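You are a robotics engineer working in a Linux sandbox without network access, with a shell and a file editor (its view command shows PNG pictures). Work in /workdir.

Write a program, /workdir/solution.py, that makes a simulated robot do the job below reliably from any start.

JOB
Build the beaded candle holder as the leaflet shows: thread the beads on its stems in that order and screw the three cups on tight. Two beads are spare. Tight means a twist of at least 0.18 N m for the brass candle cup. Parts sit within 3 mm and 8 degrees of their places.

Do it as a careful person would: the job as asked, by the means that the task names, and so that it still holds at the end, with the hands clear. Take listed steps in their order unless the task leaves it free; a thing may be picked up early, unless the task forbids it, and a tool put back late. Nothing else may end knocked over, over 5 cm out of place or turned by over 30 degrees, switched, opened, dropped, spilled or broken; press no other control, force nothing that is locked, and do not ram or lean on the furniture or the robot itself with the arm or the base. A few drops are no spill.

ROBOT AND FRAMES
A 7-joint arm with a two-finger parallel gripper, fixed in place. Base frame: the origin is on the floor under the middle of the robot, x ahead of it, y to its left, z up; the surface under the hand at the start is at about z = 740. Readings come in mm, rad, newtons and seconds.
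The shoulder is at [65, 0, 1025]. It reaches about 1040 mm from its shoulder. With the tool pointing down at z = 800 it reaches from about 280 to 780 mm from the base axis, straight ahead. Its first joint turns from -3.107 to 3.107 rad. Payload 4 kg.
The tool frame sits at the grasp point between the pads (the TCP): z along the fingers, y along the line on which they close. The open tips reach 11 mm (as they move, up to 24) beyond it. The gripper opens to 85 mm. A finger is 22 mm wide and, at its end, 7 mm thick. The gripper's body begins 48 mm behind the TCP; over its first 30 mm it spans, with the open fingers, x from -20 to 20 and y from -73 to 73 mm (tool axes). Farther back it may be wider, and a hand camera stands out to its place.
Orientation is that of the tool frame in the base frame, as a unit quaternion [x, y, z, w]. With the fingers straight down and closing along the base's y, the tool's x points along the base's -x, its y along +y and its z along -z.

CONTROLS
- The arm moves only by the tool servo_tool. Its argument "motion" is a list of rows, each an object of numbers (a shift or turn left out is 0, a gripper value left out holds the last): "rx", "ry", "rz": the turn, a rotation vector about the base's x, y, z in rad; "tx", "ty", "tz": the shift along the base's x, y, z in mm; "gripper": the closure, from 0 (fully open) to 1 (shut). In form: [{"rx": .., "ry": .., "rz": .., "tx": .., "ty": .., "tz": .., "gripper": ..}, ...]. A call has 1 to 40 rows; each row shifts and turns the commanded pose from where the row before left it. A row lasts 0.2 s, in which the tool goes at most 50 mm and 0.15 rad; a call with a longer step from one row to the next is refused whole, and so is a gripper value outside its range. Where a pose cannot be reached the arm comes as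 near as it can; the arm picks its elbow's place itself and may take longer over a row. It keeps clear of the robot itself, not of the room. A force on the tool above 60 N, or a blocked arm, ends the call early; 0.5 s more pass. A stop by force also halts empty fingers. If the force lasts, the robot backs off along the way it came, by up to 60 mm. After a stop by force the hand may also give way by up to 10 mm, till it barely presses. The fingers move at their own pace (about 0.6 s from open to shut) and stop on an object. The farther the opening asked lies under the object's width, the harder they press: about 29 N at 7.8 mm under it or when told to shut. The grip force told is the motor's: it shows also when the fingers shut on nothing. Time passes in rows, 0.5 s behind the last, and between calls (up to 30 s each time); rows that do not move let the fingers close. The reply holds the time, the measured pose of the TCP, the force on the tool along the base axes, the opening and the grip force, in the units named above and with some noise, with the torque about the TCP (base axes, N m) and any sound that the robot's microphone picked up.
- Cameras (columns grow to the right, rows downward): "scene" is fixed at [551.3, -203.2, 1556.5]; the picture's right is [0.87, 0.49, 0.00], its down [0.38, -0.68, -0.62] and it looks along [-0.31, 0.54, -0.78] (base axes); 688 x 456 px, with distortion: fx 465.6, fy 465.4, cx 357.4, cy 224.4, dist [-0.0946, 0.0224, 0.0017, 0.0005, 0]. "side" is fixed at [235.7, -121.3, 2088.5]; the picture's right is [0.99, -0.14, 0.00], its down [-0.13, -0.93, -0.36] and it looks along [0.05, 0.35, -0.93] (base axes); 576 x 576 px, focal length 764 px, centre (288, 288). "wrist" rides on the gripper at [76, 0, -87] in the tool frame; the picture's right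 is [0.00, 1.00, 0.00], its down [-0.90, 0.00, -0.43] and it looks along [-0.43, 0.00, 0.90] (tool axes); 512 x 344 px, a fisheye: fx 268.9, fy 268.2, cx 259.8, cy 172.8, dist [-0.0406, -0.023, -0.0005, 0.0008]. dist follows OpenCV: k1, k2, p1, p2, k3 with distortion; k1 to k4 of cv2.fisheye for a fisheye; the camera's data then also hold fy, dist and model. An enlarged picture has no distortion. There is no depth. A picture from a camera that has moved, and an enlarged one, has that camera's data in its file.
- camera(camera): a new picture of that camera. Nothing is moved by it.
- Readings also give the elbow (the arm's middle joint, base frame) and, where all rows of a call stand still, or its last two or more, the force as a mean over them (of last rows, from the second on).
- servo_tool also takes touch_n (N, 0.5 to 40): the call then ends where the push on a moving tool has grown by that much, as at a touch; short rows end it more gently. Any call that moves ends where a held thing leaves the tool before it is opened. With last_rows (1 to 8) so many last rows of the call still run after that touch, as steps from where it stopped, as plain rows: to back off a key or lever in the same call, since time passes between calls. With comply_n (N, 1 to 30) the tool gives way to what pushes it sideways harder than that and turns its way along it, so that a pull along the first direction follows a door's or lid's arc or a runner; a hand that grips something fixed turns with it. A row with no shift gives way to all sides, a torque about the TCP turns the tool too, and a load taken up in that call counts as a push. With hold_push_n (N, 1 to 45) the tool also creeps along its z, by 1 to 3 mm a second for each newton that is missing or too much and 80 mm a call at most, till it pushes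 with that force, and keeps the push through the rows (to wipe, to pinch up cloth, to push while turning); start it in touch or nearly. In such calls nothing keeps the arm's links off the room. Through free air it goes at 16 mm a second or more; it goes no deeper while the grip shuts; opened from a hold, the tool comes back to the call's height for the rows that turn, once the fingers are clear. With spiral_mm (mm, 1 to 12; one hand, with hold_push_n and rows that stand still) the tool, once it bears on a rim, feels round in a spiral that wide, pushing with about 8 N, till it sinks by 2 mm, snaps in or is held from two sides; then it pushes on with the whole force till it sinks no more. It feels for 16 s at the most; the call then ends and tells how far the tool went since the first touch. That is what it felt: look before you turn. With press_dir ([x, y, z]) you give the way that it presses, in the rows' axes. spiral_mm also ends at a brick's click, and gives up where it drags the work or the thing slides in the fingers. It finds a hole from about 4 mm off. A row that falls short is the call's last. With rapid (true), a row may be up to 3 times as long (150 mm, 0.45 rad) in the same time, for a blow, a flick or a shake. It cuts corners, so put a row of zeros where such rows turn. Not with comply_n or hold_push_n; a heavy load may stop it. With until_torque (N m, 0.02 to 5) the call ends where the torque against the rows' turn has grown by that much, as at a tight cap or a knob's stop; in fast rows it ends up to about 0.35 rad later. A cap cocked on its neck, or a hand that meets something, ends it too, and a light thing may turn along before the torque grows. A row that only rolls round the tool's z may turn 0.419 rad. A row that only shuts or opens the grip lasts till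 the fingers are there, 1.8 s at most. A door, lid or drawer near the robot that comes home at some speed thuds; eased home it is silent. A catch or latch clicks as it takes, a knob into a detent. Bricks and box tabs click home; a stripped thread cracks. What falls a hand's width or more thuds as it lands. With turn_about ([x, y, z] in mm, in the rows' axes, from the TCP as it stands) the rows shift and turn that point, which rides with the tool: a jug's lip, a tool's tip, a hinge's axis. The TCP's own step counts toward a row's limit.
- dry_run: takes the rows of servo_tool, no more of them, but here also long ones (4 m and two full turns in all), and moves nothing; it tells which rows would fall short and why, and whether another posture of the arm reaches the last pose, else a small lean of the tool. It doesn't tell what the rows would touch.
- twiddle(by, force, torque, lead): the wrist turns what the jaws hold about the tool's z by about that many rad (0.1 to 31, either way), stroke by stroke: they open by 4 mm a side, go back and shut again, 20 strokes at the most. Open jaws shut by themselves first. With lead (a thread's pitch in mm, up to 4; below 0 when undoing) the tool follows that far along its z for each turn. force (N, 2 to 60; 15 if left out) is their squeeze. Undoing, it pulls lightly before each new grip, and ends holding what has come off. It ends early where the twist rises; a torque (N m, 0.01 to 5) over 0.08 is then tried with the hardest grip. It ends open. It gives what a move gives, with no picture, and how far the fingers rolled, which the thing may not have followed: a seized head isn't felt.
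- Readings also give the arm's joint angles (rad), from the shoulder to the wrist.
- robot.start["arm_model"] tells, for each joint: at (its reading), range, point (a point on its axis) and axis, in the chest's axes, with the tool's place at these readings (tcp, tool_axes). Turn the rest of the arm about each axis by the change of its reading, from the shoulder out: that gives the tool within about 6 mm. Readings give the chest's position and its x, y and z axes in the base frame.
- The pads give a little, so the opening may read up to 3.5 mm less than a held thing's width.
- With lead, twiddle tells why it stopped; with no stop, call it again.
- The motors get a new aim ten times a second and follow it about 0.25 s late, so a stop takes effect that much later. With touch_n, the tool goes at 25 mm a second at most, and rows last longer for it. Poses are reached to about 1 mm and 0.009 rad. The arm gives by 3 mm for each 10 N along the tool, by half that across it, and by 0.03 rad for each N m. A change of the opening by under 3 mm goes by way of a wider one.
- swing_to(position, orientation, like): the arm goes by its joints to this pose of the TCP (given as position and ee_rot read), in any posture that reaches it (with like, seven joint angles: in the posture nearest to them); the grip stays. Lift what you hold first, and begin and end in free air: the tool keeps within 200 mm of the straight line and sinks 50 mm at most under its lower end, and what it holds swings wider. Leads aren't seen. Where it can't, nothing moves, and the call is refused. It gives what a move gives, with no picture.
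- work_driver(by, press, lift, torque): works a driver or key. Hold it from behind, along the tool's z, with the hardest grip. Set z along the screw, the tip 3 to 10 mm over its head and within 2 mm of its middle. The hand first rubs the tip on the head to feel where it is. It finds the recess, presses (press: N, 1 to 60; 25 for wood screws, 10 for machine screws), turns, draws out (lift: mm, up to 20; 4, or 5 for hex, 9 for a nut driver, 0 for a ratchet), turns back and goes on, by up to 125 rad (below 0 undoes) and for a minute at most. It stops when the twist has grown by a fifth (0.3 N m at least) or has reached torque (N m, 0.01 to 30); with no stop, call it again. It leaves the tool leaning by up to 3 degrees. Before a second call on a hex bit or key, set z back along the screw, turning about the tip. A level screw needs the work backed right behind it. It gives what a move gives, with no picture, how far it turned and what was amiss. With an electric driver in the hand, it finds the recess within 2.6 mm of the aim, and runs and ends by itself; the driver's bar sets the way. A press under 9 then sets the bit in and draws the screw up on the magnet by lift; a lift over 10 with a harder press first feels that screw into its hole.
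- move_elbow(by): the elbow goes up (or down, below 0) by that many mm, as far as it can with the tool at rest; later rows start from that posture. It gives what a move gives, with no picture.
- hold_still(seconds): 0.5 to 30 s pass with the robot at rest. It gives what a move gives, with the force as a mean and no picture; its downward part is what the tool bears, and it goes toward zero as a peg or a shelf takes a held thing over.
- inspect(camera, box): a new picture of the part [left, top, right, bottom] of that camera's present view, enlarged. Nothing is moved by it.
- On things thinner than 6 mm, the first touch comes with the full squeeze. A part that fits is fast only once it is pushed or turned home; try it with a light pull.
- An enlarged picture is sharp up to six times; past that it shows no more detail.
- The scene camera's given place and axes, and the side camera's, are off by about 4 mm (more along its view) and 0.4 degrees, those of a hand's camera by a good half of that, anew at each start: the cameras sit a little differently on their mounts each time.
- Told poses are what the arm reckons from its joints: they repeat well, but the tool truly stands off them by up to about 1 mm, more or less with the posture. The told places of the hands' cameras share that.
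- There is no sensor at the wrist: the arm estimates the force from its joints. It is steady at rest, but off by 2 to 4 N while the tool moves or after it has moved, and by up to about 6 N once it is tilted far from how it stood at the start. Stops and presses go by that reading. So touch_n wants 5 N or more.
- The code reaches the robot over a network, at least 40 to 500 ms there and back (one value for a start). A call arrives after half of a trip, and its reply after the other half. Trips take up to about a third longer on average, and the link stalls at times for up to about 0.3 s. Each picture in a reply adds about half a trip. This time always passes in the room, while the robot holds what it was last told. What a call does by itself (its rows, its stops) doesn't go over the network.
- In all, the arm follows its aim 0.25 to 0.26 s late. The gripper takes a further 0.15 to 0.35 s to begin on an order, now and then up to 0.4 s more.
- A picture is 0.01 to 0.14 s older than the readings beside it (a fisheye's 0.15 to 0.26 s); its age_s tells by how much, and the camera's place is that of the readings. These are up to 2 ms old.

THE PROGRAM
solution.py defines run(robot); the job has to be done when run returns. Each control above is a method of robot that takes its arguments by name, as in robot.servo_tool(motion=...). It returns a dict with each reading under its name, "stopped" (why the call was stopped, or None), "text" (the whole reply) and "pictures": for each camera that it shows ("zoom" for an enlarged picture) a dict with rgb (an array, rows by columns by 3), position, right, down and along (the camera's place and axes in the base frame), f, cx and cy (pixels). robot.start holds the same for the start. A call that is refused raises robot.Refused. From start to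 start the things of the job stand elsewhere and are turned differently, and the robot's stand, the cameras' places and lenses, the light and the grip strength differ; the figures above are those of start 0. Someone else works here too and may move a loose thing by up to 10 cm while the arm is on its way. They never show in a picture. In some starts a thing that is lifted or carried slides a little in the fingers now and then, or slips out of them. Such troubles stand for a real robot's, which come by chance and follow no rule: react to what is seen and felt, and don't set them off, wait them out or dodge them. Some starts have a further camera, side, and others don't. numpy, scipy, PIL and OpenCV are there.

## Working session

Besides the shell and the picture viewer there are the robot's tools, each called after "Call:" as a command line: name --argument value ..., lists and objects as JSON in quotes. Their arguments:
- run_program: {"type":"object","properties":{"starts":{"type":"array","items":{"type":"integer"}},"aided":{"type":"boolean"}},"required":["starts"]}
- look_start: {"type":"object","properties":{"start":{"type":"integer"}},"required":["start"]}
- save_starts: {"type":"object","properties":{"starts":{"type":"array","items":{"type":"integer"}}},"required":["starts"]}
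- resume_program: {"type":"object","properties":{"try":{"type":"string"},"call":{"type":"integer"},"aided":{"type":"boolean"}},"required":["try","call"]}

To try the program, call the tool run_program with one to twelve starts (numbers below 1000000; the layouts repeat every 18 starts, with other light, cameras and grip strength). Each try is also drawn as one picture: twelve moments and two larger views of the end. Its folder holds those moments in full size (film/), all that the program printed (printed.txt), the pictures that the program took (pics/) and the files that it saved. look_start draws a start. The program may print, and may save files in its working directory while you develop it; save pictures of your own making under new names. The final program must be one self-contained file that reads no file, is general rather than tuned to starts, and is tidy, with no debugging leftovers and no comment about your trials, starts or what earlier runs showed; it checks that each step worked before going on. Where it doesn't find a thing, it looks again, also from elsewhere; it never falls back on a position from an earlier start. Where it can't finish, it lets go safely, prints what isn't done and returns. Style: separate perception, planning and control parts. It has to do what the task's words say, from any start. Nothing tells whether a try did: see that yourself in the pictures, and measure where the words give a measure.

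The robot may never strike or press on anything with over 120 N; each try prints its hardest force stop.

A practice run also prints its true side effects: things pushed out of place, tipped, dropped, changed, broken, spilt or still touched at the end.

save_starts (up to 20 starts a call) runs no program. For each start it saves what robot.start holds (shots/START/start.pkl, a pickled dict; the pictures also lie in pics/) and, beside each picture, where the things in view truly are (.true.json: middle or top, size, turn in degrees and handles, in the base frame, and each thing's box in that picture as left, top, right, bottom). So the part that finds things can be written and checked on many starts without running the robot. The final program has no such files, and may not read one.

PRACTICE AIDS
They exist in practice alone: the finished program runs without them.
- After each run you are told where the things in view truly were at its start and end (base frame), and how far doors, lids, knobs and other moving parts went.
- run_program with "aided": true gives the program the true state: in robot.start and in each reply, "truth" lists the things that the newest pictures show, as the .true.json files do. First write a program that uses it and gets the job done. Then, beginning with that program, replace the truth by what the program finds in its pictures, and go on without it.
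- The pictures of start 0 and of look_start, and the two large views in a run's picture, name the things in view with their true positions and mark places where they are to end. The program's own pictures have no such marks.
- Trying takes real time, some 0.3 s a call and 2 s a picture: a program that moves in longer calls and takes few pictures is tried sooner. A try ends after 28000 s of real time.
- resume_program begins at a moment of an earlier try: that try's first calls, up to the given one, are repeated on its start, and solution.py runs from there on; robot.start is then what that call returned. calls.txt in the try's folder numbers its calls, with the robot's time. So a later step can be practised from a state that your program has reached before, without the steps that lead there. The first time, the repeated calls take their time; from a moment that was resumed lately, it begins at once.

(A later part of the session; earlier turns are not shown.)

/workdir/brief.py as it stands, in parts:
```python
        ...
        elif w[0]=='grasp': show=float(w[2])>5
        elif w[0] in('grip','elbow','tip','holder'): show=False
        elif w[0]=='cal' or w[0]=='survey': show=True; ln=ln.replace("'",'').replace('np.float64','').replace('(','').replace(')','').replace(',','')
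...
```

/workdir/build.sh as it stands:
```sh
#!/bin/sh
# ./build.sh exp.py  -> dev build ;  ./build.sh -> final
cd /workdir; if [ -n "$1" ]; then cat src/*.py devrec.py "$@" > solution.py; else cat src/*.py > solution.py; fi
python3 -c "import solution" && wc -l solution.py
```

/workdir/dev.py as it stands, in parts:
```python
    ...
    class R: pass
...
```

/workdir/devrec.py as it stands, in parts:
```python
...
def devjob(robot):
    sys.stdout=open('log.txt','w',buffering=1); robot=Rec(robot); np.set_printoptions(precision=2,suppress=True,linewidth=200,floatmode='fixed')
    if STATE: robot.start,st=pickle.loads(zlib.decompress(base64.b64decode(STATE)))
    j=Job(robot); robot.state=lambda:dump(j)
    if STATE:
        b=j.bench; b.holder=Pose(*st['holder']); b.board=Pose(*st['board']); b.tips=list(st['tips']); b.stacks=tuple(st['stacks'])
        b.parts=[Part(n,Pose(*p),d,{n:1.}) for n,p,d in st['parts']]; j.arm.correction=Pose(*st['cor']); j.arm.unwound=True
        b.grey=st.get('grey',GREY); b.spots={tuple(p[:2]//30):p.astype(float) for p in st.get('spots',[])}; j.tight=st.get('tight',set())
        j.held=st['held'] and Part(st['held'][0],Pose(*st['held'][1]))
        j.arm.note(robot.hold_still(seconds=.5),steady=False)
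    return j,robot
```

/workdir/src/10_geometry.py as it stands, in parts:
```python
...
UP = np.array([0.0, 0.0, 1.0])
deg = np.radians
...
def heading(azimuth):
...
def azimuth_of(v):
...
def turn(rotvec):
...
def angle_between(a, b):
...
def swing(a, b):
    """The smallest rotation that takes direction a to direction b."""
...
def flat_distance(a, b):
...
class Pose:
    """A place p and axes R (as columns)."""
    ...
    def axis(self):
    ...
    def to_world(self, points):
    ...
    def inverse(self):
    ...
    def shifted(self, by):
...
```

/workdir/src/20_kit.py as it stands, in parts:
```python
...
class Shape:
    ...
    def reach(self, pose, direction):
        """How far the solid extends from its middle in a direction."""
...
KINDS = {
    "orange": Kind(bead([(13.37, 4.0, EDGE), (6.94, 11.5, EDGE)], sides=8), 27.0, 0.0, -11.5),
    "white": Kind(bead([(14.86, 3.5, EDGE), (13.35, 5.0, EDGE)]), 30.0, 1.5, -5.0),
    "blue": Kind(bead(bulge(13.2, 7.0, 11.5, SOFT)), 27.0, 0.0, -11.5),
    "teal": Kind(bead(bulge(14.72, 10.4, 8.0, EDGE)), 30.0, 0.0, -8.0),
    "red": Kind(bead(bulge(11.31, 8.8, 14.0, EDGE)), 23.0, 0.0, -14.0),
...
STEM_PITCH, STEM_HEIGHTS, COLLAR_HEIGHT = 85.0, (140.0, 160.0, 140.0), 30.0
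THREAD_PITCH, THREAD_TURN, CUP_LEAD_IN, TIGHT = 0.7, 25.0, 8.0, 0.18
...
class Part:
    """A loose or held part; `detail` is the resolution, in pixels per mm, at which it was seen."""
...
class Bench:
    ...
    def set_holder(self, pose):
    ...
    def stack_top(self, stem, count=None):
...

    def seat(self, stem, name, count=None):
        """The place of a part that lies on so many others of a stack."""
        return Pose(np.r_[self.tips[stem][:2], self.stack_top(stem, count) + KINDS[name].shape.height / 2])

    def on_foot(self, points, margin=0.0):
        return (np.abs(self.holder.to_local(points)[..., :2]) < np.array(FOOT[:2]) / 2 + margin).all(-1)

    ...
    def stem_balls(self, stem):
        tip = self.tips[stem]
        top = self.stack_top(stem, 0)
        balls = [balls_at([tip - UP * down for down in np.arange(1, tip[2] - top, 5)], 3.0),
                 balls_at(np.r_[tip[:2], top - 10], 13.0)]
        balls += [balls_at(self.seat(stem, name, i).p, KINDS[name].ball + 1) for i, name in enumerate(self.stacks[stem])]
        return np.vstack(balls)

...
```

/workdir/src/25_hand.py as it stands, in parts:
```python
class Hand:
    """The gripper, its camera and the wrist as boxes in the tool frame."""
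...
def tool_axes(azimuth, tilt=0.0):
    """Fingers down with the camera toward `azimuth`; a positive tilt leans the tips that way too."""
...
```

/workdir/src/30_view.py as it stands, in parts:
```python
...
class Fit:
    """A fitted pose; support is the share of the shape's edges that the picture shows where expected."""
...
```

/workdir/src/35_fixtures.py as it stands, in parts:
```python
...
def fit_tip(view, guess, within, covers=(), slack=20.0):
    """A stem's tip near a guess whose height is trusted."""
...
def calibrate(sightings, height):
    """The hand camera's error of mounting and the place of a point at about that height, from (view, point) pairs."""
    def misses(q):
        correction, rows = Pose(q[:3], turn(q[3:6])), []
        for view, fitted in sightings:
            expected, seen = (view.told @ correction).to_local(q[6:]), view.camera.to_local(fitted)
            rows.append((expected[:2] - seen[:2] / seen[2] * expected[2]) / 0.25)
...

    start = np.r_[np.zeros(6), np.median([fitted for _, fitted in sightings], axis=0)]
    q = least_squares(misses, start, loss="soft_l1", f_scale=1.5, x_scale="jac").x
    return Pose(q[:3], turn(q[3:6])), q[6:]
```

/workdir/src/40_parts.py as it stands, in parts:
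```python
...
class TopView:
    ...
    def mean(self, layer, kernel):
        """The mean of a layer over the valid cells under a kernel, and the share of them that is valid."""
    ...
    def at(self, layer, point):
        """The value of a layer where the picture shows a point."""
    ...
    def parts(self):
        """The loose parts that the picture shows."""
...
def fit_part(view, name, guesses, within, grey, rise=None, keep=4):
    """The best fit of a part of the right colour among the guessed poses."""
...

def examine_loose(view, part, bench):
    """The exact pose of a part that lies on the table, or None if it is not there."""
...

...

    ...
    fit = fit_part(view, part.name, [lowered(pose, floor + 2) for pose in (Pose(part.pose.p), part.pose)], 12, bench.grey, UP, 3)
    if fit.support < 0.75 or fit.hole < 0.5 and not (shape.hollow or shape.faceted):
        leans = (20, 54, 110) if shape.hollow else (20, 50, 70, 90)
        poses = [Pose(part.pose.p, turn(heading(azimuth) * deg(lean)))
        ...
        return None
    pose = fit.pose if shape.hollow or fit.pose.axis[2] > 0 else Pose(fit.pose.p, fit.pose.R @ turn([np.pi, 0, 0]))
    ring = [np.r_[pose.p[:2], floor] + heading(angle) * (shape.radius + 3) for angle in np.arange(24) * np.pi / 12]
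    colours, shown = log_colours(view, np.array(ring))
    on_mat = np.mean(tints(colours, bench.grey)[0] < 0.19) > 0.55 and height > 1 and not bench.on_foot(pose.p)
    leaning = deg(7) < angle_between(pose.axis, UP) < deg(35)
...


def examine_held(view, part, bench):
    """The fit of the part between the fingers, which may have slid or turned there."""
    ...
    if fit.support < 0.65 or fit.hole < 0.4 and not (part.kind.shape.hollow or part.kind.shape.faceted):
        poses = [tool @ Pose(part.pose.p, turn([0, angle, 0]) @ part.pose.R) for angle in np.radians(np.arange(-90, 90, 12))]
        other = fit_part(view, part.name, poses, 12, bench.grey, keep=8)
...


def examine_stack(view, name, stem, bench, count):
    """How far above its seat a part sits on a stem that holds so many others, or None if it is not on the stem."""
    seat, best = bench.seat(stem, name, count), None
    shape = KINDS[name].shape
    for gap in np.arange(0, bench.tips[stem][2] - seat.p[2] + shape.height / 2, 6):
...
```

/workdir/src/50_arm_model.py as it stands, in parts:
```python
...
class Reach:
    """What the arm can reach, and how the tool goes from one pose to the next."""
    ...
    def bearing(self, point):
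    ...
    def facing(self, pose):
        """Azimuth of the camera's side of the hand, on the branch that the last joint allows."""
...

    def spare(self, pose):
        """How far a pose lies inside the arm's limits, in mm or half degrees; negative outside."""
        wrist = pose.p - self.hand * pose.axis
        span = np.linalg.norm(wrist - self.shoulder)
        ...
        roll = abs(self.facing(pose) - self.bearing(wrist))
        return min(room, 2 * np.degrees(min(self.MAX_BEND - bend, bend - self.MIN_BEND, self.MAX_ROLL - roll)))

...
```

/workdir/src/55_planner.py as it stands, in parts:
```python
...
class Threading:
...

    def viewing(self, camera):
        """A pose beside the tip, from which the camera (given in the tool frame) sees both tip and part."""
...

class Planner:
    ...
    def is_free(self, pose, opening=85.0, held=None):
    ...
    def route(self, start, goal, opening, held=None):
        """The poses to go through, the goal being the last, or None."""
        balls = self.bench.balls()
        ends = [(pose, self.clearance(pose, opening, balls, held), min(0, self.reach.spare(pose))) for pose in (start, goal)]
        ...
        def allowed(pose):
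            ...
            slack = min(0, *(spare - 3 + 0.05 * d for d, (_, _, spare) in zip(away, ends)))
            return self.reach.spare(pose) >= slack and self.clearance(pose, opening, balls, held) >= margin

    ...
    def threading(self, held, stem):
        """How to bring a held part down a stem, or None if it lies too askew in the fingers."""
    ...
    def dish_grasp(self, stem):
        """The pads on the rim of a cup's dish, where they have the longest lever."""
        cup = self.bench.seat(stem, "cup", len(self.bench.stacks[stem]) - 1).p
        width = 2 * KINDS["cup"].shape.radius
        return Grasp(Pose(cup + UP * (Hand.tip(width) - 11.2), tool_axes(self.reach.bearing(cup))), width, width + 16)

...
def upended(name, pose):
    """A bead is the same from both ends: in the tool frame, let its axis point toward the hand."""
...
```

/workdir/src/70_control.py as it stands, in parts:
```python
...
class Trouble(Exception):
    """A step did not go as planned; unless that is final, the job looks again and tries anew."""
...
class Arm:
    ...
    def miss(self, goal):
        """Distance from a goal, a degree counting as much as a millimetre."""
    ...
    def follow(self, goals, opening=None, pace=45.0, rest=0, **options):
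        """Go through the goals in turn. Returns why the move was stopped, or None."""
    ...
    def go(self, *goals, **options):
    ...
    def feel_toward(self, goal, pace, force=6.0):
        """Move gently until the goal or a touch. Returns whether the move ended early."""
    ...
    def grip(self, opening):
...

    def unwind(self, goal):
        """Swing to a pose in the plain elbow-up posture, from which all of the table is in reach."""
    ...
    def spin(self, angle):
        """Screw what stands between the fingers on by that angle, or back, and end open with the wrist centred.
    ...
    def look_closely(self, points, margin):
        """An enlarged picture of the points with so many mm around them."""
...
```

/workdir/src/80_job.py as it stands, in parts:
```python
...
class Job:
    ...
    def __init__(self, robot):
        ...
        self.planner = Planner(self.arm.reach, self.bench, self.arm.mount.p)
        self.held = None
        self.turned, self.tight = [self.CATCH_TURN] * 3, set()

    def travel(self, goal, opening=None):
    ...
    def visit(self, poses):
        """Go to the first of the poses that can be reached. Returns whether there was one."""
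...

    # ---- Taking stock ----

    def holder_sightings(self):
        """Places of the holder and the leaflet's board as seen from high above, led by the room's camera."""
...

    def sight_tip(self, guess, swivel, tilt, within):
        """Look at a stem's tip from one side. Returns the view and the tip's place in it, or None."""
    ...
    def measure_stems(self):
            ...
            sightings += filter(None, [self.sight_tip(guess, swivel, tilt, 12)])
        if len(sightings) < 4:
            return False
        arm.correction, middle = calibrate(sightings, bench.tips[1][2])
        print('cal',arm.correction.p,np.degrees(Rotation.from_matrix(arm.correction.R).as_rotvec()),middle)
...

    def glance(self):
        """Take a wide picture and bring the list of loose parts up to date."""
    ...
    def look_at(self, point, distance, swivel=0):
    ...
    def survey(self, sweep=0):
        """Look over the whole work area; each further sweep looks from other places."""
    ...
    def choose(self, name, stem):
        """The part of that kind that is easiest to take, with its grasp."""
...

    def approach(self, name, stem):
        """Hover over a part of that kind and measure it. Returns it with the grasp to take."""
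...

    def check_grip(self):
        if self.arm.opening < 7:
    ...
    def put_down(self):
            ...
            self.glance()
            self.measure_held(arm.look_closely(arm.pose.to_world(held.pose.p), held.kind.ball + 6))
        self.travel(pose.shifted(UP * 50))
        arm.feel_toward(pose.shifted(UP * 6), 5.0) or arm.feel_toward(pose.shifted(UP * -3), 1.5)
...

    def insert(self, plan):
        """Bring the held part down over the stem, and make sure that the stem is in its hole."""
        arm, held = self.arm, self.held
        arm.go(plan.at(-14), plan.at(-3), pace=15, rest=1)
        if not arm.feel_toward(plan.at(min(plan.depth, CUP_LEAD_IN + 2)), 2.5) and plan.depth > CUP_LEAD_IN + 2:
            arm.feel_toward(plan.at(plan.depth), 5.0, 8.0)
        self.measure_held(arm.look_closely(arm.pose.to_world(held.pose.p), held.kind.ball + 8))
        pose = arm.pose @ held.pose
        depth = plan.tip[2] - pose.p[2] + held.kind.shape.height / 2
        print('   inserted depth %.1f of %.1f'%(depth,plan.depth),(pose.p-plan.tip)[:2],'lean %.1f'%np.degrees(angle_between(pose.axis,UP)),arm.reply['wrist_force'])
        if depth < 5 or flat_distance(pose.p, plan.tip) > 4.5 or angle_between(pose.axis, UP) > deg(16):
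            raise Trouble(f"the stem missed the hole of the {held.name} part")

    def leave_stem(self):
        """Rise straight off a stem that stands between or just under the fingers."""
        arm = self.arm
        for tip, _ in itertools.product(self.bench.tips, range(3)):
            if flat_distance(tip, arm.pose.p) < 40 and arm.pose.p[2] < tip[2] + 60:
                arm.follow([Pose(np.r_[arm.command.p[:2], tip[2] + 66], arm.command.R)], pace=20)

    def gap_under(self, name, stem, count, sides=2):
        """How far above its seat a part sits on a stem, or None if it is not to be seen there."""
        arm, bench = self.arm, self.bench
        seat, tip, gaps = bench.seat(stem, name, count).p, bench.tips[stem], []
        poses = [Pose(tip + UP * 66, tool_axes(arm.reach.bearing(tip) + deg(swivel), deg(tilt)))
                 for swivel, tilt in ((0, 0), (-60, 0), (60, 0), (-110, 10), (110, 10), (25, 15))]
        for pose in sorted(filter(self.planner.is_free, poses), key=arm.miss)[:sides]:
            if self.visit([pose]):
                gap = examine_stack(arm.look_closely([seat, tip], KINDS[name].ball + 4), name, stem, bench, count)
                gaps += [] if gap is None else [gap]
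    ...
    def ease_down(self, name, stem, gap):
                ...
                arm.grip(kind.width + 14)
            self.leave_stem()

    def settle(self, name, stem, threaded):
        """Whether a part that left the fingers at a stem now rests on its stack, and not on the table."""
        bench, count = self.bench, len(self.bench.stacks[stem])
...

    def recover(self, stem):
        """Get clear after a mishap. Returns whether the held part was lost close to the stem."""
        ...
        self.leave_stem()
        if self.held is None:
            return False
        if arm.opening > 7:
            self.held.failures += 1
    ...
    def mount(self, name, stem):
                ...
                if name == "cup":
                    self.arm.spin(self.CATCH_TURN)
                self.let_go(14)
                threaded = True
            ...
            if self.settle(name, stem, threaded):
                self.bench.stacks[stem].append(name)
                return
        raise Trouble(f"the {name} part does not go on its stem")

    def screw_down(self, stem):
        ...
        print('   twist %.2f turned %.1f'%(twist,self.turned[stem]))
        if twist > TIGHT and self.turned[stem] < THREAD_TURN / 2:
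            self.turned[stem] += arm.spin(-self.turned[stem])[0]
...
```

```bash
cd /workdir && python3 - <<'EOF'
def edit(p,*pairs):
    s=open(p).read()
    for a,b in pairs:
        if isinstance(a,tuple):
            i=s.index(a[0]); k=s.index(a[1],i) if a[1] else len(s); s=s[:i]+b+s[k:]
        else:
            assert s.count(a)==1,(p,a,s.count(a)); s=s.replace(a,b)
    open(p,'w').write(s)
open('ed.py','w').write('''def edit(p,*pairs):
    s=open(p).read()
    for a,b in pairs:
        if isinstance(a,tuple):
            i=s.index(a[0]); k=s.index(a[1],i) if a[1] else len(s); s=s[:i]+b+s[k:]
        else:
            assert s.count(a)==1,(p,a,s.count(a)); s=s.replace(a,b)
    open(p,'w').write(s)
''')

edit('src/35_fixtures.py',
('''    """The hand camera's error of mounting and the place of a point at about that height, from (view, point) pairs."""
''','''    """The hand camera's error of mounting and the place of a point at about that height, from (view, point) pairs.

    Returns None unless at least four of the sightings agree.
    """
'''),
('''    start = np.r_[np.zeros(6), np.median''','''    if len(sightings) < 4:
        return None
    start = np.r_[np.zeros(6), np.median'''),
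('''    return Pose(q[:3], turn(q[3:6])), q[6:]''','''    agreeing = np.linalg.norm(misses(q)[:2 * len(sightings)].reshape(-1, 2), axis=1) < 3
    print('   agreeing',np.linalg.norm(misses(q)[:2 * len(sightings)].reshape(-1, 2), axis=1))
    return (Pose(q[:3], turn(q[3:6])), q[6:]) if agreeing.sum() >= 4 and np.linalg.norm(q[:3]) < 12 else None


def holder_pose(tips):
    """The holder's pose from the tips of two or three stems, given by their numbers; None if they don't fit it."""
    if len(tips) < 2:
        return None
    along = heading(azimuth_of(tips[max(tips)] - tips[min(tips)]))
    middles = [tip - along * (stem - 1) * STEM_PITCH for stem, tip in tips.items()]
    middle = np.mean(middles, axis=0)
    if max(flat_distance(middle, other) for other in middles) > 2:
        return None
    return Pose(middle, turn(azimuth_of(along) * UP))'''))

edit('src/40_parts.py',
('''    pose = fit.pose if shape.hollow or fit.pose.axis[2] > 0 else Pose(fit.pose.p, fit.pose.R @ turn([np.pi, 0, 0]))
''','''    pose = fit.pose if shape.hollow or fit.pose.axis[2] > 0 else Pose(fit.pose.p, fit.pose.R @ turn([np.pi, 0, 0]))
    if angle_between(pose.axis, UP) < deg(4):
        pose = Pose(pose.p, swing(pose.axis, UP) @ pose.R)
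'''),
(('def examine_held(','        poses = [tool @'),'''def examine_held(view, part, bench, on_stem=False):
    """The fit of the part between the fingers, which may have slid or turned there. A stem hides its hole."""
    tool = view.hand.pose
    fit = fit_part(view, part.name, [tool @ part.pose], 6, bench.grey)
    if in_doubt(fit, part.kind.shape, 0.5, 0.0) if on_stem else in_doubt(fit, part.kind.shape, 0.65, 0.4):
'''),
('''    if fit.support < 0.75 or fit.hole < 0.5 and not (shape.hollow or shape.faceted):
''','''    if in_doubt(fit, shape, 0.75, 0.5):
'''),
('''def examine_loose(''','''def in_doubt(fit, shape, support, hole):
    """A round bead shows much the same outline however it lies: only its hole tells."""
    return fit.support < support or fit.hole < hole and not (shape.hollow or shape.faceted)


def examine_loose('''),
('''def examine_stack(view, name, stem, bench, count):
    """How far above its seat a part sits on a stem that holds so many others, or None if it is not on the stem."""
    seat, best = bench.seat(stem, name, count), None
''','''def fit_capped_tip(view, guess, within, grey):
    """A stem's tip near a guess whose height is trusted, judging by the cup that covers it."""
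    eye, rise = view.camera.p, UP * (KINDS["cup"].shape.height / 2 - CUP_LEAD_IN - 1)
    fit = fit_part(view, "cup", [Pose(guess + rise)], within, grey, UP)
    return Fit(Pose(eye + (fit.pose.p - eye) * (eye - guess - rise)[2] / (eye - fit.pose.p)[2] - rise), fit.support)


def examine_stack(view, stem, bench):
    """How far above its seat the last part of a stack sits, or None if it is not on the stem."""
    name, seat, best = bench.stacks[stem][-1], bench.seat(stem), None
'''))

edit('src/20_kit.py',
(('    def seat(self','    def on_foot'),'''    def seat(self, stem, index=-1):
        """The place of one part of a stack; of the last one, unless another is named."""
        height = KINDS[self.stacks[stem][index]].shape.height
        return Pose(np.r_[self.tips[stem][:2], self.stack_top(stem, index) + height / 2])

'''),
('self.seat(stem, name, i).p','self.seat(stem, i).p'))

edit('src/50_arm_model.py',
('''    def spare(self, pose):
        """How far a pose lies inside the arm's limits, in mm or half degrees; negative outside."""
''','''    def spare(self, pose, least_bend=MIN_BEND):
        """How far a pose lies inside the arm's limits, in mm or half degrees; negative outside."""
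'''),('bend - self.MIN_BEND','bend - least_bend'))

edit('src/55_planner.py',
('''        cup = self.bench.seat(stem, "cup", len(self.bench.stacks[stem]) - 1).p
        width = 2 * KINDS["cup"].shape.radius
''','''        cup, width = self.bench.seat(stem).p, 2 * KINDS["cup"].shape.radius
'''),
('''        """The poses to go through, the goal being the last, or None."""
        balls''','''        """The poses to go through, the goal being the last, or None. The wrist passes through straight only if need be."""
        return self._route(start, goal, opening, held, Reach.MIN_BEND) or self._route(start, goal, opening, held, 0.0)

    def _route(self, start, goal, opening, held, least_bend):
        balls'''),
('return self.reach.spare(pose) >= slack and','return self.reach.spare(pose, least_bend) >= slack and'),
('''    def viewing(self, camera):''','''    def depth_at(self, tool):
        return float(self.at(0).p[2] - tool.p[2])

    def viewing(self, camera):'''))

edit('src/70_control.py',
('''    def unwind(self, goal):''','''    def is_twisted(self):
        """Whether the wrist has flipped over, or a joint along the arm is near its end."""
        joints = self.reply["joint angles"]
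        return joints[5] < 0 or abs(joints[4]) > 1.7 or abs(joints[2]) > 2.0 or abs(joints[6]) > 2.9

    def unwind(self, goal):'''))

edit('src/80_job.py',
('''        self.held = None
        self.turned''','''        self.held, self.calibrated = None, False
        self.turned'''),
('''    # ---- Taking stock ----
''','''    def untwist(self):
        """Go up into free air, and swing the arm back into its plain posture there."""
        arm = self.arm
        lookout = self.planner.lookout(arm.reach.bearing(arm.pose.p), 470, 380)
        self.visit([lookout])
        print('   untwist',arm.reply['joint angles'])
        if arm.pose.p[2] > self.bench.level + 300:
            arm.unwind(lookout)

    # ---- Taking stock ----
'''),
(('    def sight_tip(','    def glance('),'''    def sight_tip(self, stem, swivel, tilt):
        """Look at a stem's top from one side. Returns the view and the tip's place in it, or None."""
        arm, guess, capped = self.arm, self.bench.tips[stem], "cup" in self.bench.stacks[stem]
        pose = Pose(guess + UP * (80 if capped else 55), tool_axes(arm.reach.bearing(guess) + deg(swivel), deg(tilt)))
        if not (self.planner.is_free(pose, arm.opening) and self.visit([pose])):
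            return None
        view = arm.look_closely(guess, 42 if capped else 22)
        fit = fit_capped_tip(view, guess, 14, self.bench.grey) if capped else fit_tip(view, guess, 12)
        print('sight',stem,swivel,tilt,fit.pose.p-guess,'%.2f'%fit.support)
        return (view, fit.pose.p) if fit.support > 0.45 else None

    def true_up_camera(self):
        """Find how the hand camera sits on its mount, from looks at the middle stem's tip from several sides."""
        bench, sightings = self.bench, []
        for count, (swivel, tilt) in enumerate([(0, 0), (-70, 0), (-75, 28), (0, -12), (70, 0), (75, 28),
                                                (35, 10), (-35, 10), (-100, 10), (100, 10)]):
            if count >= 6 and len(sightings) >= 5:
                break
            sightings += filter(None, [self.sight_tip(1, swivel, tilt)])
            if sightings:
                bench.set_holder(Pose(np.median([seen for _, seen in sightings], axis=0), bench.holder.R))
        if found := calibrate(sightings, bench.tips[1][2]):
            self.arm.correction, middle = found
            print('cal',self.arm.correction.p,np.degrees(Rotation.from_matrix(self.arm.correction.R).as_rotvec()),middle)
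            bench.set_holder(Pose(middle, bench.holder.R))
            self.calibrated = True

    def locate_tip(self, stem):
        """A stem's tip as two looks from different sides agree on it, or None."""
        places = []
        for _, seen in filter(None, (self.sight_tip(stem, swivel, 0) for swivel in (0, -50, 50, 100, -100))):
            for other in places:
                if flat_distance(seen, other) < 2:
                    return (seen + other) / 2
            places.append(seen)
        return None

    def measure_stems(self):
        """Measure the holder where it is thought to stand. Returns whether it is there."""
        tips = {}
        for stem in (1, 0, 2):
            if (tip := self.locate_tip(stem)) is not None:
                tips[stem] = tip
        pose = holder_pose(tips)
        if pose:
            print('stems',pose.p-self.bench.holder.p,'%.2f'%np.degrees(azimuth_of(pose.R[:,0])-azimuth_of(self.bench.holder.R[:,0])),list(tips))
            self.bench.set_holder(pose)
        return pose is not None

    def find_holder(self):
        if self.calibrated and self.measure_stems():
            return
        for holder, self.bench.board in self.holder_sightings():
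            self.bench.set_holder(holder)
            if not self.calibrated:
                self.true_up_camera()
            if self.calibrated and self.measure_stems():
                return
        raise Trouble("the holder is not to be seen", final=True)

'''),
(('    def approach(','    def check_grip('),'''    def approach(self, part, grasp, stem):
        """Hover over a part and measure it. Returns the grasp to take."""
        arm, bench, name = self.arm, self.bench, part.name
        for _ in range(3):
            self.travel(grasp.hover, grasp.opening)
            self.glance()
            if part not in bench.parts or part.name != name:
                self.look_at(part.pose.p, 280)
                raise Trouble(f"the {name} part is no longer where it was")
            pose = examine_loose(arm.look_closely(part.pose.p, part.kind.ball + 13), part, bench)
            if pose is None:
                raise Trouble(f"the {name} part is not clearly seen")
            part.pose, part.detail = pose, self.CLOSE_DETAIL
            grasp = self.planner.grasp(part, stem, arm.pose)
            if grasp is None:
                raise Trouble(f"the fingers find no room at the {name} part")
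            if arm.miss(grasp.hover) < 22:
                break
        self.travel(grasp.hover, grasp.opening)
        return grasp

    def take(self, part, grasp):
        arm = self.arm
        print('   grasp cost %.1f tilt %.0f swivel %.0f'%(grasp.cost,np.degrees(angle_between(grasp.pose.axis,-UP)),np.degrees(arm.reach.facing(grasp.pose)-arm.reach.bearing(grasp.pose.p))))
        if arm.feel_toward(grasp.pose, 5.0):
            if arm.miss(grasp.pose) > 7:
                arm.go(grasp.hover)
                raise Trouble(f"a finger met something beside the {part.name} part")
            arm.go(arm.pose.shifted(3 * UP))
        arm.grip(0.0)
        print('   grip',arm.opening,arm.reply['grasp_force'],arm.pose.p-grasp.pose.p)
        if abs(arm.opening - grasp.width) > 4:
            arm.grip(grasp.opening)
            arm.go(grasp.hover)
            raise Trouble(f"the fingers missed the {part.name} part")
        self.bench.parts.remove(part)
        inside = upended(part.name, arm.pose.inverse() @ part.pose)
        self.held = Part(part.name, Pose(inside.p * [1, 0, 1], inside.R))
        arm.go(arm.command.shifted(UP * 40), pace=20, rest=1)
        self.measure_held()

    def pick(self, name, stem):
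        part, grasp = self.choose(name, stem)
        try:
            self.take(part, self.approach(part, grasp, stem))
        except Trouble:
            part.failures += 1
            raise

    def measure_held(self, view=None, on_stem=False):
        """Bring the held part's pose in the fingers up to date. Returns whether it was clearly seen."""
        arm, held = self.arm, self.held
        self.check_grip()
        view = view or arm.look_closely(arm.pose.to_world(held.pose.p), held.kind.ball + 7)
        fit = examine_held(view, held, self.bench, on_stem)
        inside = upended(held.name, arm.pose.inverse() @ fit.pose)
        print('   held',inside.p,inside.axis,'moved %.1f %.0fdeg sup %.2f hole %.2f share %.2f'%(np.linalg.norm(inside.p-self.held.pose.p),np.degrees(angle_between(inside.axis,self.held.pose.axis)),fit.support,fit.hole,fit.share))
        seen = fit.support > 0.42 and abs(inside.p[1]) < 4
        if seen:
            held.pose = inside
        return seen

'''),
('''            self.measure_held(arm.look_closely(arm.pose.to_world(held.pose.p), held.kind.ball + 6))
''','''            self.measure_held()
'''),
(('    def insert(','    def leave_stem('),'''    def insert(self, plan):
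        """Bring the held part down over the stem, and make sure that the stem is in its hole."""
        arm, held = self.arm, self.held
        entry, enough = min(plan.depth, CUP_LEAD_IN + 2), CUP_LEAD_IN - 1.5 if held.name == "cup" else plan.depth - 2
        arm.go(plan.at(-14), plan.at(-3), pace=15, rest=1)
        for force in (7.0, 11.0, 14.0):
            touched = plan.depth_at(arm.pose) < entry - 1 and arm.feel_toward(plan.at(entry), 2.5, force)
            if not touched and plan.depth > entry:
                arm.feel_toward(plan.at(plan.depth), 5.0, force + 2)
            if not 1.3 < plan.depth_at(arm.pose) < enough:
                break
        self.measure_held(on_stem=True)
        pose = arm.pose @ held.pose
        depth = plan.tip[2] - pose.p[2] + held.kind.shape.height / 2
        print('   inserted depth %.1f of %.1f'%(depth,plan.depth),(pose.p-plan.tip)[:2],'lean %.1f'%np.degrees(angle_between(pose.axis,UP)),arm.reply['wrist_force'])
        askew = angle_between(pose.axis, UP) > deg(16) and depth < held.kind.shape.height
        if depth < 5 or flat_distance(pose.p, plan.tip) > 4.5 or askew:
            raise Trouble(f"the stem missed the hole of the {held.name} part")

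    def catch_thread(self, tip):
        """Give the held cup its first turns. A hand that is off the stem's axis would drag the holder along."""
        arm = self.arm
        if angle_between(arm.pose.axis, -UP) > deg(1.2) or np.hypot(*self.held.pose.p[:2]) > 1.3:
            print('   recentre')
            arm.grip(self.held.kind.width + 12)
            arm.follow([Pose(np.r_[tip[:2], arm.command.p[2]], swing(arm.command.axis, -UP) @ arm.command.R)], rest=1)
        arm.spin(self.CATCH_TURN)

'''),
(('    def gap_under(','    def recover('),'''    def gap_under(self, stem, sides):
        """How far above its seat the last part of a stack sits, or None if it is not to be seen there."""
        arm, bench = self.arm, self.bench
        tip, ball, gaps = bench.tips[stem], KINDS[bench.stacks[stem][-1]].ball, []
        poses = [Pose(tip + UP * 66, tool_axes(arm.reach.bearing(tip) + deg(swivel), deg(tilt)))
                 for swivel, tilt in ((0, 0), (-60, 0), (60, 0), (-110, 10), (110, 10), (25, 15))]
        for pose in sorted(filter(self.planner.is_free, poses), key=arm.miss)[:sides]:
            if self.visit([pose]):
                gap = examine_stack(arm.look_closely([bench.seat(stem).p, tip], ball + 4), stem, bench)
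                gaps += [] if gap is None else [gap]
                if gaps and abs(gaps[-1]) < 6:
                    break
        return min(gaps, key=abs, default=None)

    def ease_down(self, name, stem, gap):
        """Take a part that hangs above a stack, and draw it down as far as the hand may go."""
        arm, bench, kind = self.arm, self.bench, KINDS[name]
        inside = Pose(UP * (Hand.tip(kind.width) - 10 + kind.hold), turn([np.pi, 0, 0]))
        plan = self.planner.threading(Part(name, inside), stem)
        depth = bench.tips[stem][2] - bench.stack_top(stem) - gap
        if plan and depth < plan.depth and self.visit([plan.at(-45)]):
            arm.grip(kind.width + 14)
            if not arm.feel_toward(plan.at(depth), 5.0):
                arm.grip(0.0)
                arm.feel_toward(plan.at(plan.depth), 2.5, 8.0)
                arm.grip(kind.width + 14)
            self.leave_stem()

    def finds_stray(self, name):
        """Whether a part of that kind lies on the table that was not there before."""
        known = list(self.bench.parts)
        self.survey()
        return any(part.name == name and part.votes[name] > 0.5 and part not in known for part in self.bench.parts)

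    def settle(self, name, stem, threaded):
        """Whether a part that left the fingers at a stem now rests on its stack. If so, it is noted there."""
        stack, drift = self.bench.stacks[stem], flat_distance(self.arm.pose.p, self.bench.tips[stem])
        stack.append(name)
        self.leave_stem()
        gap = None if threaded and name == "cup" and drift > 2.5 else self.gap_under(stem, 2)
        if gap is None:
            if threaded:
                self.find_holder()
            gap = self.gap_under(stem, 4)
        if gap is not None and gap > self.STUCK_GAP:
            print('   STUCK',gap)
            self.ease_down(stack.pop(), stem, gap)
            stack.append(name)
            if (self.gap_under(stem, 5) or 0.0) > self.STUCK_GAP:
                raise Trouble(f"the {stack.pop()} part hangs high on its stem", final=True)
        print('  settled',name,stem,gap,'t',self.arm.reply['time'])
        if gap is None and (not threaded or self.finds_stray(name)):
            stack.pop()
            return False
        return True

'''),
('''            try:
                if self.held is None:
''','''            try:
                if self.arm.is_twisted():
                    self.untwist()
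                if self.held is None:
'''),
('''                    self.arm.spin(self.CATCH_TURN)
''','''                    self.catch_thread(plan.tip)
'''),
('''                self.bench.stacks[stem].append(name)
                return
''','''                return
'''),
('self.turned[stem] < THREAD_TURN / 2','self.turned[stem] < 0.7 * THREAD_TURN'),
('''            self.leave_stem()
            if stem in self.tight:
''','''            self.leave_stem()
            self.find_holder()
            if stem in self.tight:
'''))
edit('devrec.py',("j.arm.unwound=True","j.arm.unwound=j.calibrated=True"))
edit('brief.py',("('grip','elbow','tip','holder')","('grip','elbow','sight','holder')"))
EOF
python3 mkstate.py runs/030_start29 457 && ./build.sh state.py exp.py
```

```text
[['orange', 'white', 'blue', 'teal', 'red', 'cup'], ['black', 'white', 'red', 'teal', 'orange', 'blue'], ['orange', 'white', 'blue', 'teal', 'red']] ['cup', 'pink', 'green', 'orange', 'black'] ('cup', (array([-0.57,  0.  , 23.36]), array([[ 0.61,  0.79,  0.05],
       [ 0.79, -0.61, -0.  ],
       [ 0.03,  0.04, -1.  ]])))
2013 solution.py
```

Call:
resume_program --try "runs/030_start29" --call 457

```text
start 29: the program ran to its end; ended at 1368 s after 152 calls; force stops 0; side effects: none; picture: runs/031_start29/film.png
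truly, at the start (base frame, mm): orange bicone bead middle [279.0, 238.0, 751.0], turned 163.0 degrees; white disc bead middle [212.0, 450.0, 745.0], turned 152.0 degrees; blue round bead middle [-27.0, 522.0, 751.0], turned -151.0 degrees; teal wheel bead middle [150.0, 409.0, 748.0], turned 90.0 degrees; red barrel bead middle [714.0, 161.0, 754.0], turned 54.0 degrees; black drum bead middle [235.0, 578.0, 755.0], turned -53.0 degrees; white disc bead middle [600.0, 367.0, 745.0], turned -72.0 degrees; red barrel bead middle [275.0, 652.0, 754.0], turned 152.0 degrees; teal wheel bead middle [521.0, 28.0, 748.0], turned -141.0 degrees; orange bicone bead middle [278.0, 835.0, 751.0], turned -171.0 degrees; blue round bead middle [336.0, 345.0, 751.0], turned 73.0 degrees; orange bicone bead middle [405.0, 298.0, 751.0], turned -113.0 degrees; white disc bead middle [354.0, 179.0, 745.0], turned 17.0 degrees; blue round bead middle [516.0, 295.0, 756.0], turned 177.0 degrees; teal wheel bead middle [329.0, 267.0, 748.0], turned -91.0 degrees; red barrel bead middle [566.0, 342.0, 751.0], turned 144.0 degrees
truly, at the end (base frame, mm): orange bicone bead middle [428.0, 378.0, 781.0], turned 121.0 degrees; white disc bead middle [368.0, 438.0, 795.0], turned 24.0 degrees; blue round bead middle [428.0, 378.0, 814.0], turned 149.0 degrees; teal wheel bead middle [428.0, 378.0, 834.0], turned 63.0 degrees; red barrel bead middle [308.0, 499.0, 856.0], turned 81.0 degrees; black drum bead middle [369.0, 439.0, 780.0], turned -74.0 degrees; white disc bead middle [428.0, 378.0, 798.0], turned -49.0 degrees; red barrel bead middle [368.0, 438.0, 814.0], turned 105.0 degrees; teal wheel bead middle [369.0, 438.0, 836.0], turned -99.0 degrees; orange bicone bead middle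 [369.0, 438.0, 855.0], turned 144.0 degrees; blue round bead middle [369.0, 438.0, 878.0], turned 64.0 degrees; orange bicone bead middle [309.0, 499.0, 781.0], turned -102.0 degrees; white disc bead middle [309.0, 499.0, 798.0], turned 28.0 degrees; blue round bead middle [309.0, 499.0, 814.0], turned -170.0 degrees; teal wheel bead middle [309.0, 499.0, 834.0], turned -93.0 degrees; red barrel bead middle [429.0, 378.0, 856.0], turned 1.0 degrees
```

```bash
cd /workdir; cut -c1-200 runs/031_start29/log.txt
```

```text
== cup 2 call 1
   held [-1.48 -1.11 24.52] [ 0.05 -0.01 -1.00] moved 1.8 0deg sup 0.72 hole 0.00 share 0.74
   tip [-0.55  0.17  0.00] sup 0.62 share 1.00 tilt 3 depth 10
   held [-1.21 -0.84 23.70] [ 0.05 -0.01 -1.00] moved 0.9 0deg sup 0.82 hole 0.00 share 0.72
   inserted depth 8.0 of 10.0 [ 0.12 -0.16] lean 0.4 [-1.4, -3.8, 4.3]
   recentre
   [9 twiddle t=946.2] None | None | [427.5, 378.8, 913.0] [0.4, -0.9, 1.4] 42.1 7.854
   elbow 51
   stack cup [0.03 0.04 1.59] along 0.3 sup 0.83 hole 0.00
  settled cup 2 1.5927845686667452 t 954.2
   [18 twiddle t=1010.6] None | None | [427.9, 378.1, 898.8] [0.5, -1.3, 1.7] 67.5 12.566
   [20 twiddle t=1045.6] the twist at the wrist rose to the torque asked for | None | [427.5, 378.4, 899.4] [-0.1, -1.6, 2.3] 67.5 4.712
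   wrench 45.2 33.0 idle [-0.09 -0.07 -0.04 -0.03 -0.07 -0.05  0.02  0.04  0.12  0.13  0.11  0.12] twists [0.22 0.36 0.31 0.28 0.45 0.27 0.29 0.30]
   twist 0.30 turned 25.1
   elbow 81
sight 1 0 0 [ 0.40 -0.53  0.00] 0.67
sight 1 -50 0 [ 0.39 -0.32  0.00] 0.74
sight 0 0 0 [1.03 0.50 0.00] 0.81
sight 0 -50 0 [0.81 0.29 0.00] 0.82
sight 2 0 0 [ 0.52 -0.09  0.00] 0.79
sight 2 -50 0 [ 0.69 -0.35  0.00] 0.82
stems [  0.59   0.02 146.67] -0.26 [1, 0, 2]
== cup 1 call 59
   elbow 28
   loose cup [ 30.13 724.75 758.43] tilt 0 sup 0.80 hole 0.00 share 1.00 height -0.6
   elbow 29
   loose cup [ 30.04 725.12 758.46] tilt 0 sup 0.89 hole 0.00 share 1.00 height -0.6
   grasp cost 10.8 tilt 21 swivel 75
   grip 27.7 33.1 [ 0.49 -0.09  0.76]
   held [-6.57 -0.03 27.17] [ 0.36 -0.01 -0.93] moved 1.1 0deg sup 0.76 hole 0.00 share 0.77
   elbow 53
   held [-6.80 -0.56 26.18] [ 0.37 -0.00 -0.93] moved 1.2 0deg sup 0.81 hole 0.00 share 0.76
   elbow 26
   [80 servo_tool t=1142.4] stopped in row 7: the force on the tool changed by as much as was asked; the commanded pose now lies on the row's line, as far along as the tool got | None | [28.5, 509.4, 
   put down [ 0.17  0.66 -0.04]
   loose cup [ 30.16 512.48 758.65] tilt 0 sup 0.82 hole 0.00 share 1.00 height -0.4
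   grasp cost 0.0 tilt 0 swivel 0
   grip 27.7 33.1 [0.15 0.06 0.04]
   held [-0.41 -0.42 23.71] [ 0.01  0.00 -1.00] moved 0.5 1deg sup 0.76 hole 0.00 share 0.75
   elbow 27
   held [-1.39 -0.90 24.41] [ 0.02  0.00 -1.00] moved 1.3 0deg sup 0.73 hole 0.00 share 0.73
   tip [-0.33 -0.09  0.00] sup 0.57 share 1.00 tilt 1 depth 10
   held [-1.30 -0.84 24.21] [ 0.02  0.00 -1.00] moved 0.2 0deg sup 0.76 hole 0.00 share 0.72
   inserted depth 8.3 of 10.0 [-0.18 -0.32] lean 0.6 [-0.4, -3.3, 5.0]
   recentre
   [99 twiddle t=1207.0] None | None | [367.7, 438.5, 932.2] [-0.2, -0.4, 0.1] 41.3 7.854
   elbow 27
   stack cup [-0.29  0.09  1.86] along -0.4 sup 0.82 hole 0.00
  settled cup 1 1.855093229806219 t 1214.9
   [108 twiddle t=1271.5] None | None | [368.4, 437.7, 919.0] [0.8, -1.1, 1.3] 66.7 12.566
   [110 twiddle t=1306.2] the twist at the wrist rose to the torque asked for | None | [368.5, 438.2, 919.0] [-0.6, -1.2, 1.3] 67.9 5.166
   wrench 45.6 32.2 idle [-0.03  0.01  0.05 -0.07 -0.09 -0.09  0.08  0.12  0.09  0.11  0.04  0.03] twists [0.19 0.28 0.33 0.21 0.40 0.37 0.59 0.58]
   twist 0.39 turned 25.6
   elbow 83
sight 1 0 0 [0.28 0.30 0.00] 0.78
sight 1 -50 0 [0.30 0.13 0.00] 0.81
sight 0 0 0 [0.20 0.33 0.00] 0.83
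sight 0 -50 0 [0.34 0.12 0.00] 0.78
sight 2 0 0 [0.13 0.18 0.00] 0.79
sight 2 -50 0 [ 0.16 -0.25  0.00] 0.82
stems [  0.18   0.12 146.67] -0.09 [1, 0, 2]
LEFT [] parts [('pink', array([135.54, 685.88, 749.50])), ('green', array([139.18, 506.99, 753.00])), ('black', array([299.38, 147.62, 751.50]))]
```

```bash
cd /workdir
./build.sh exp.py
```

```text
2012 solution.py
```

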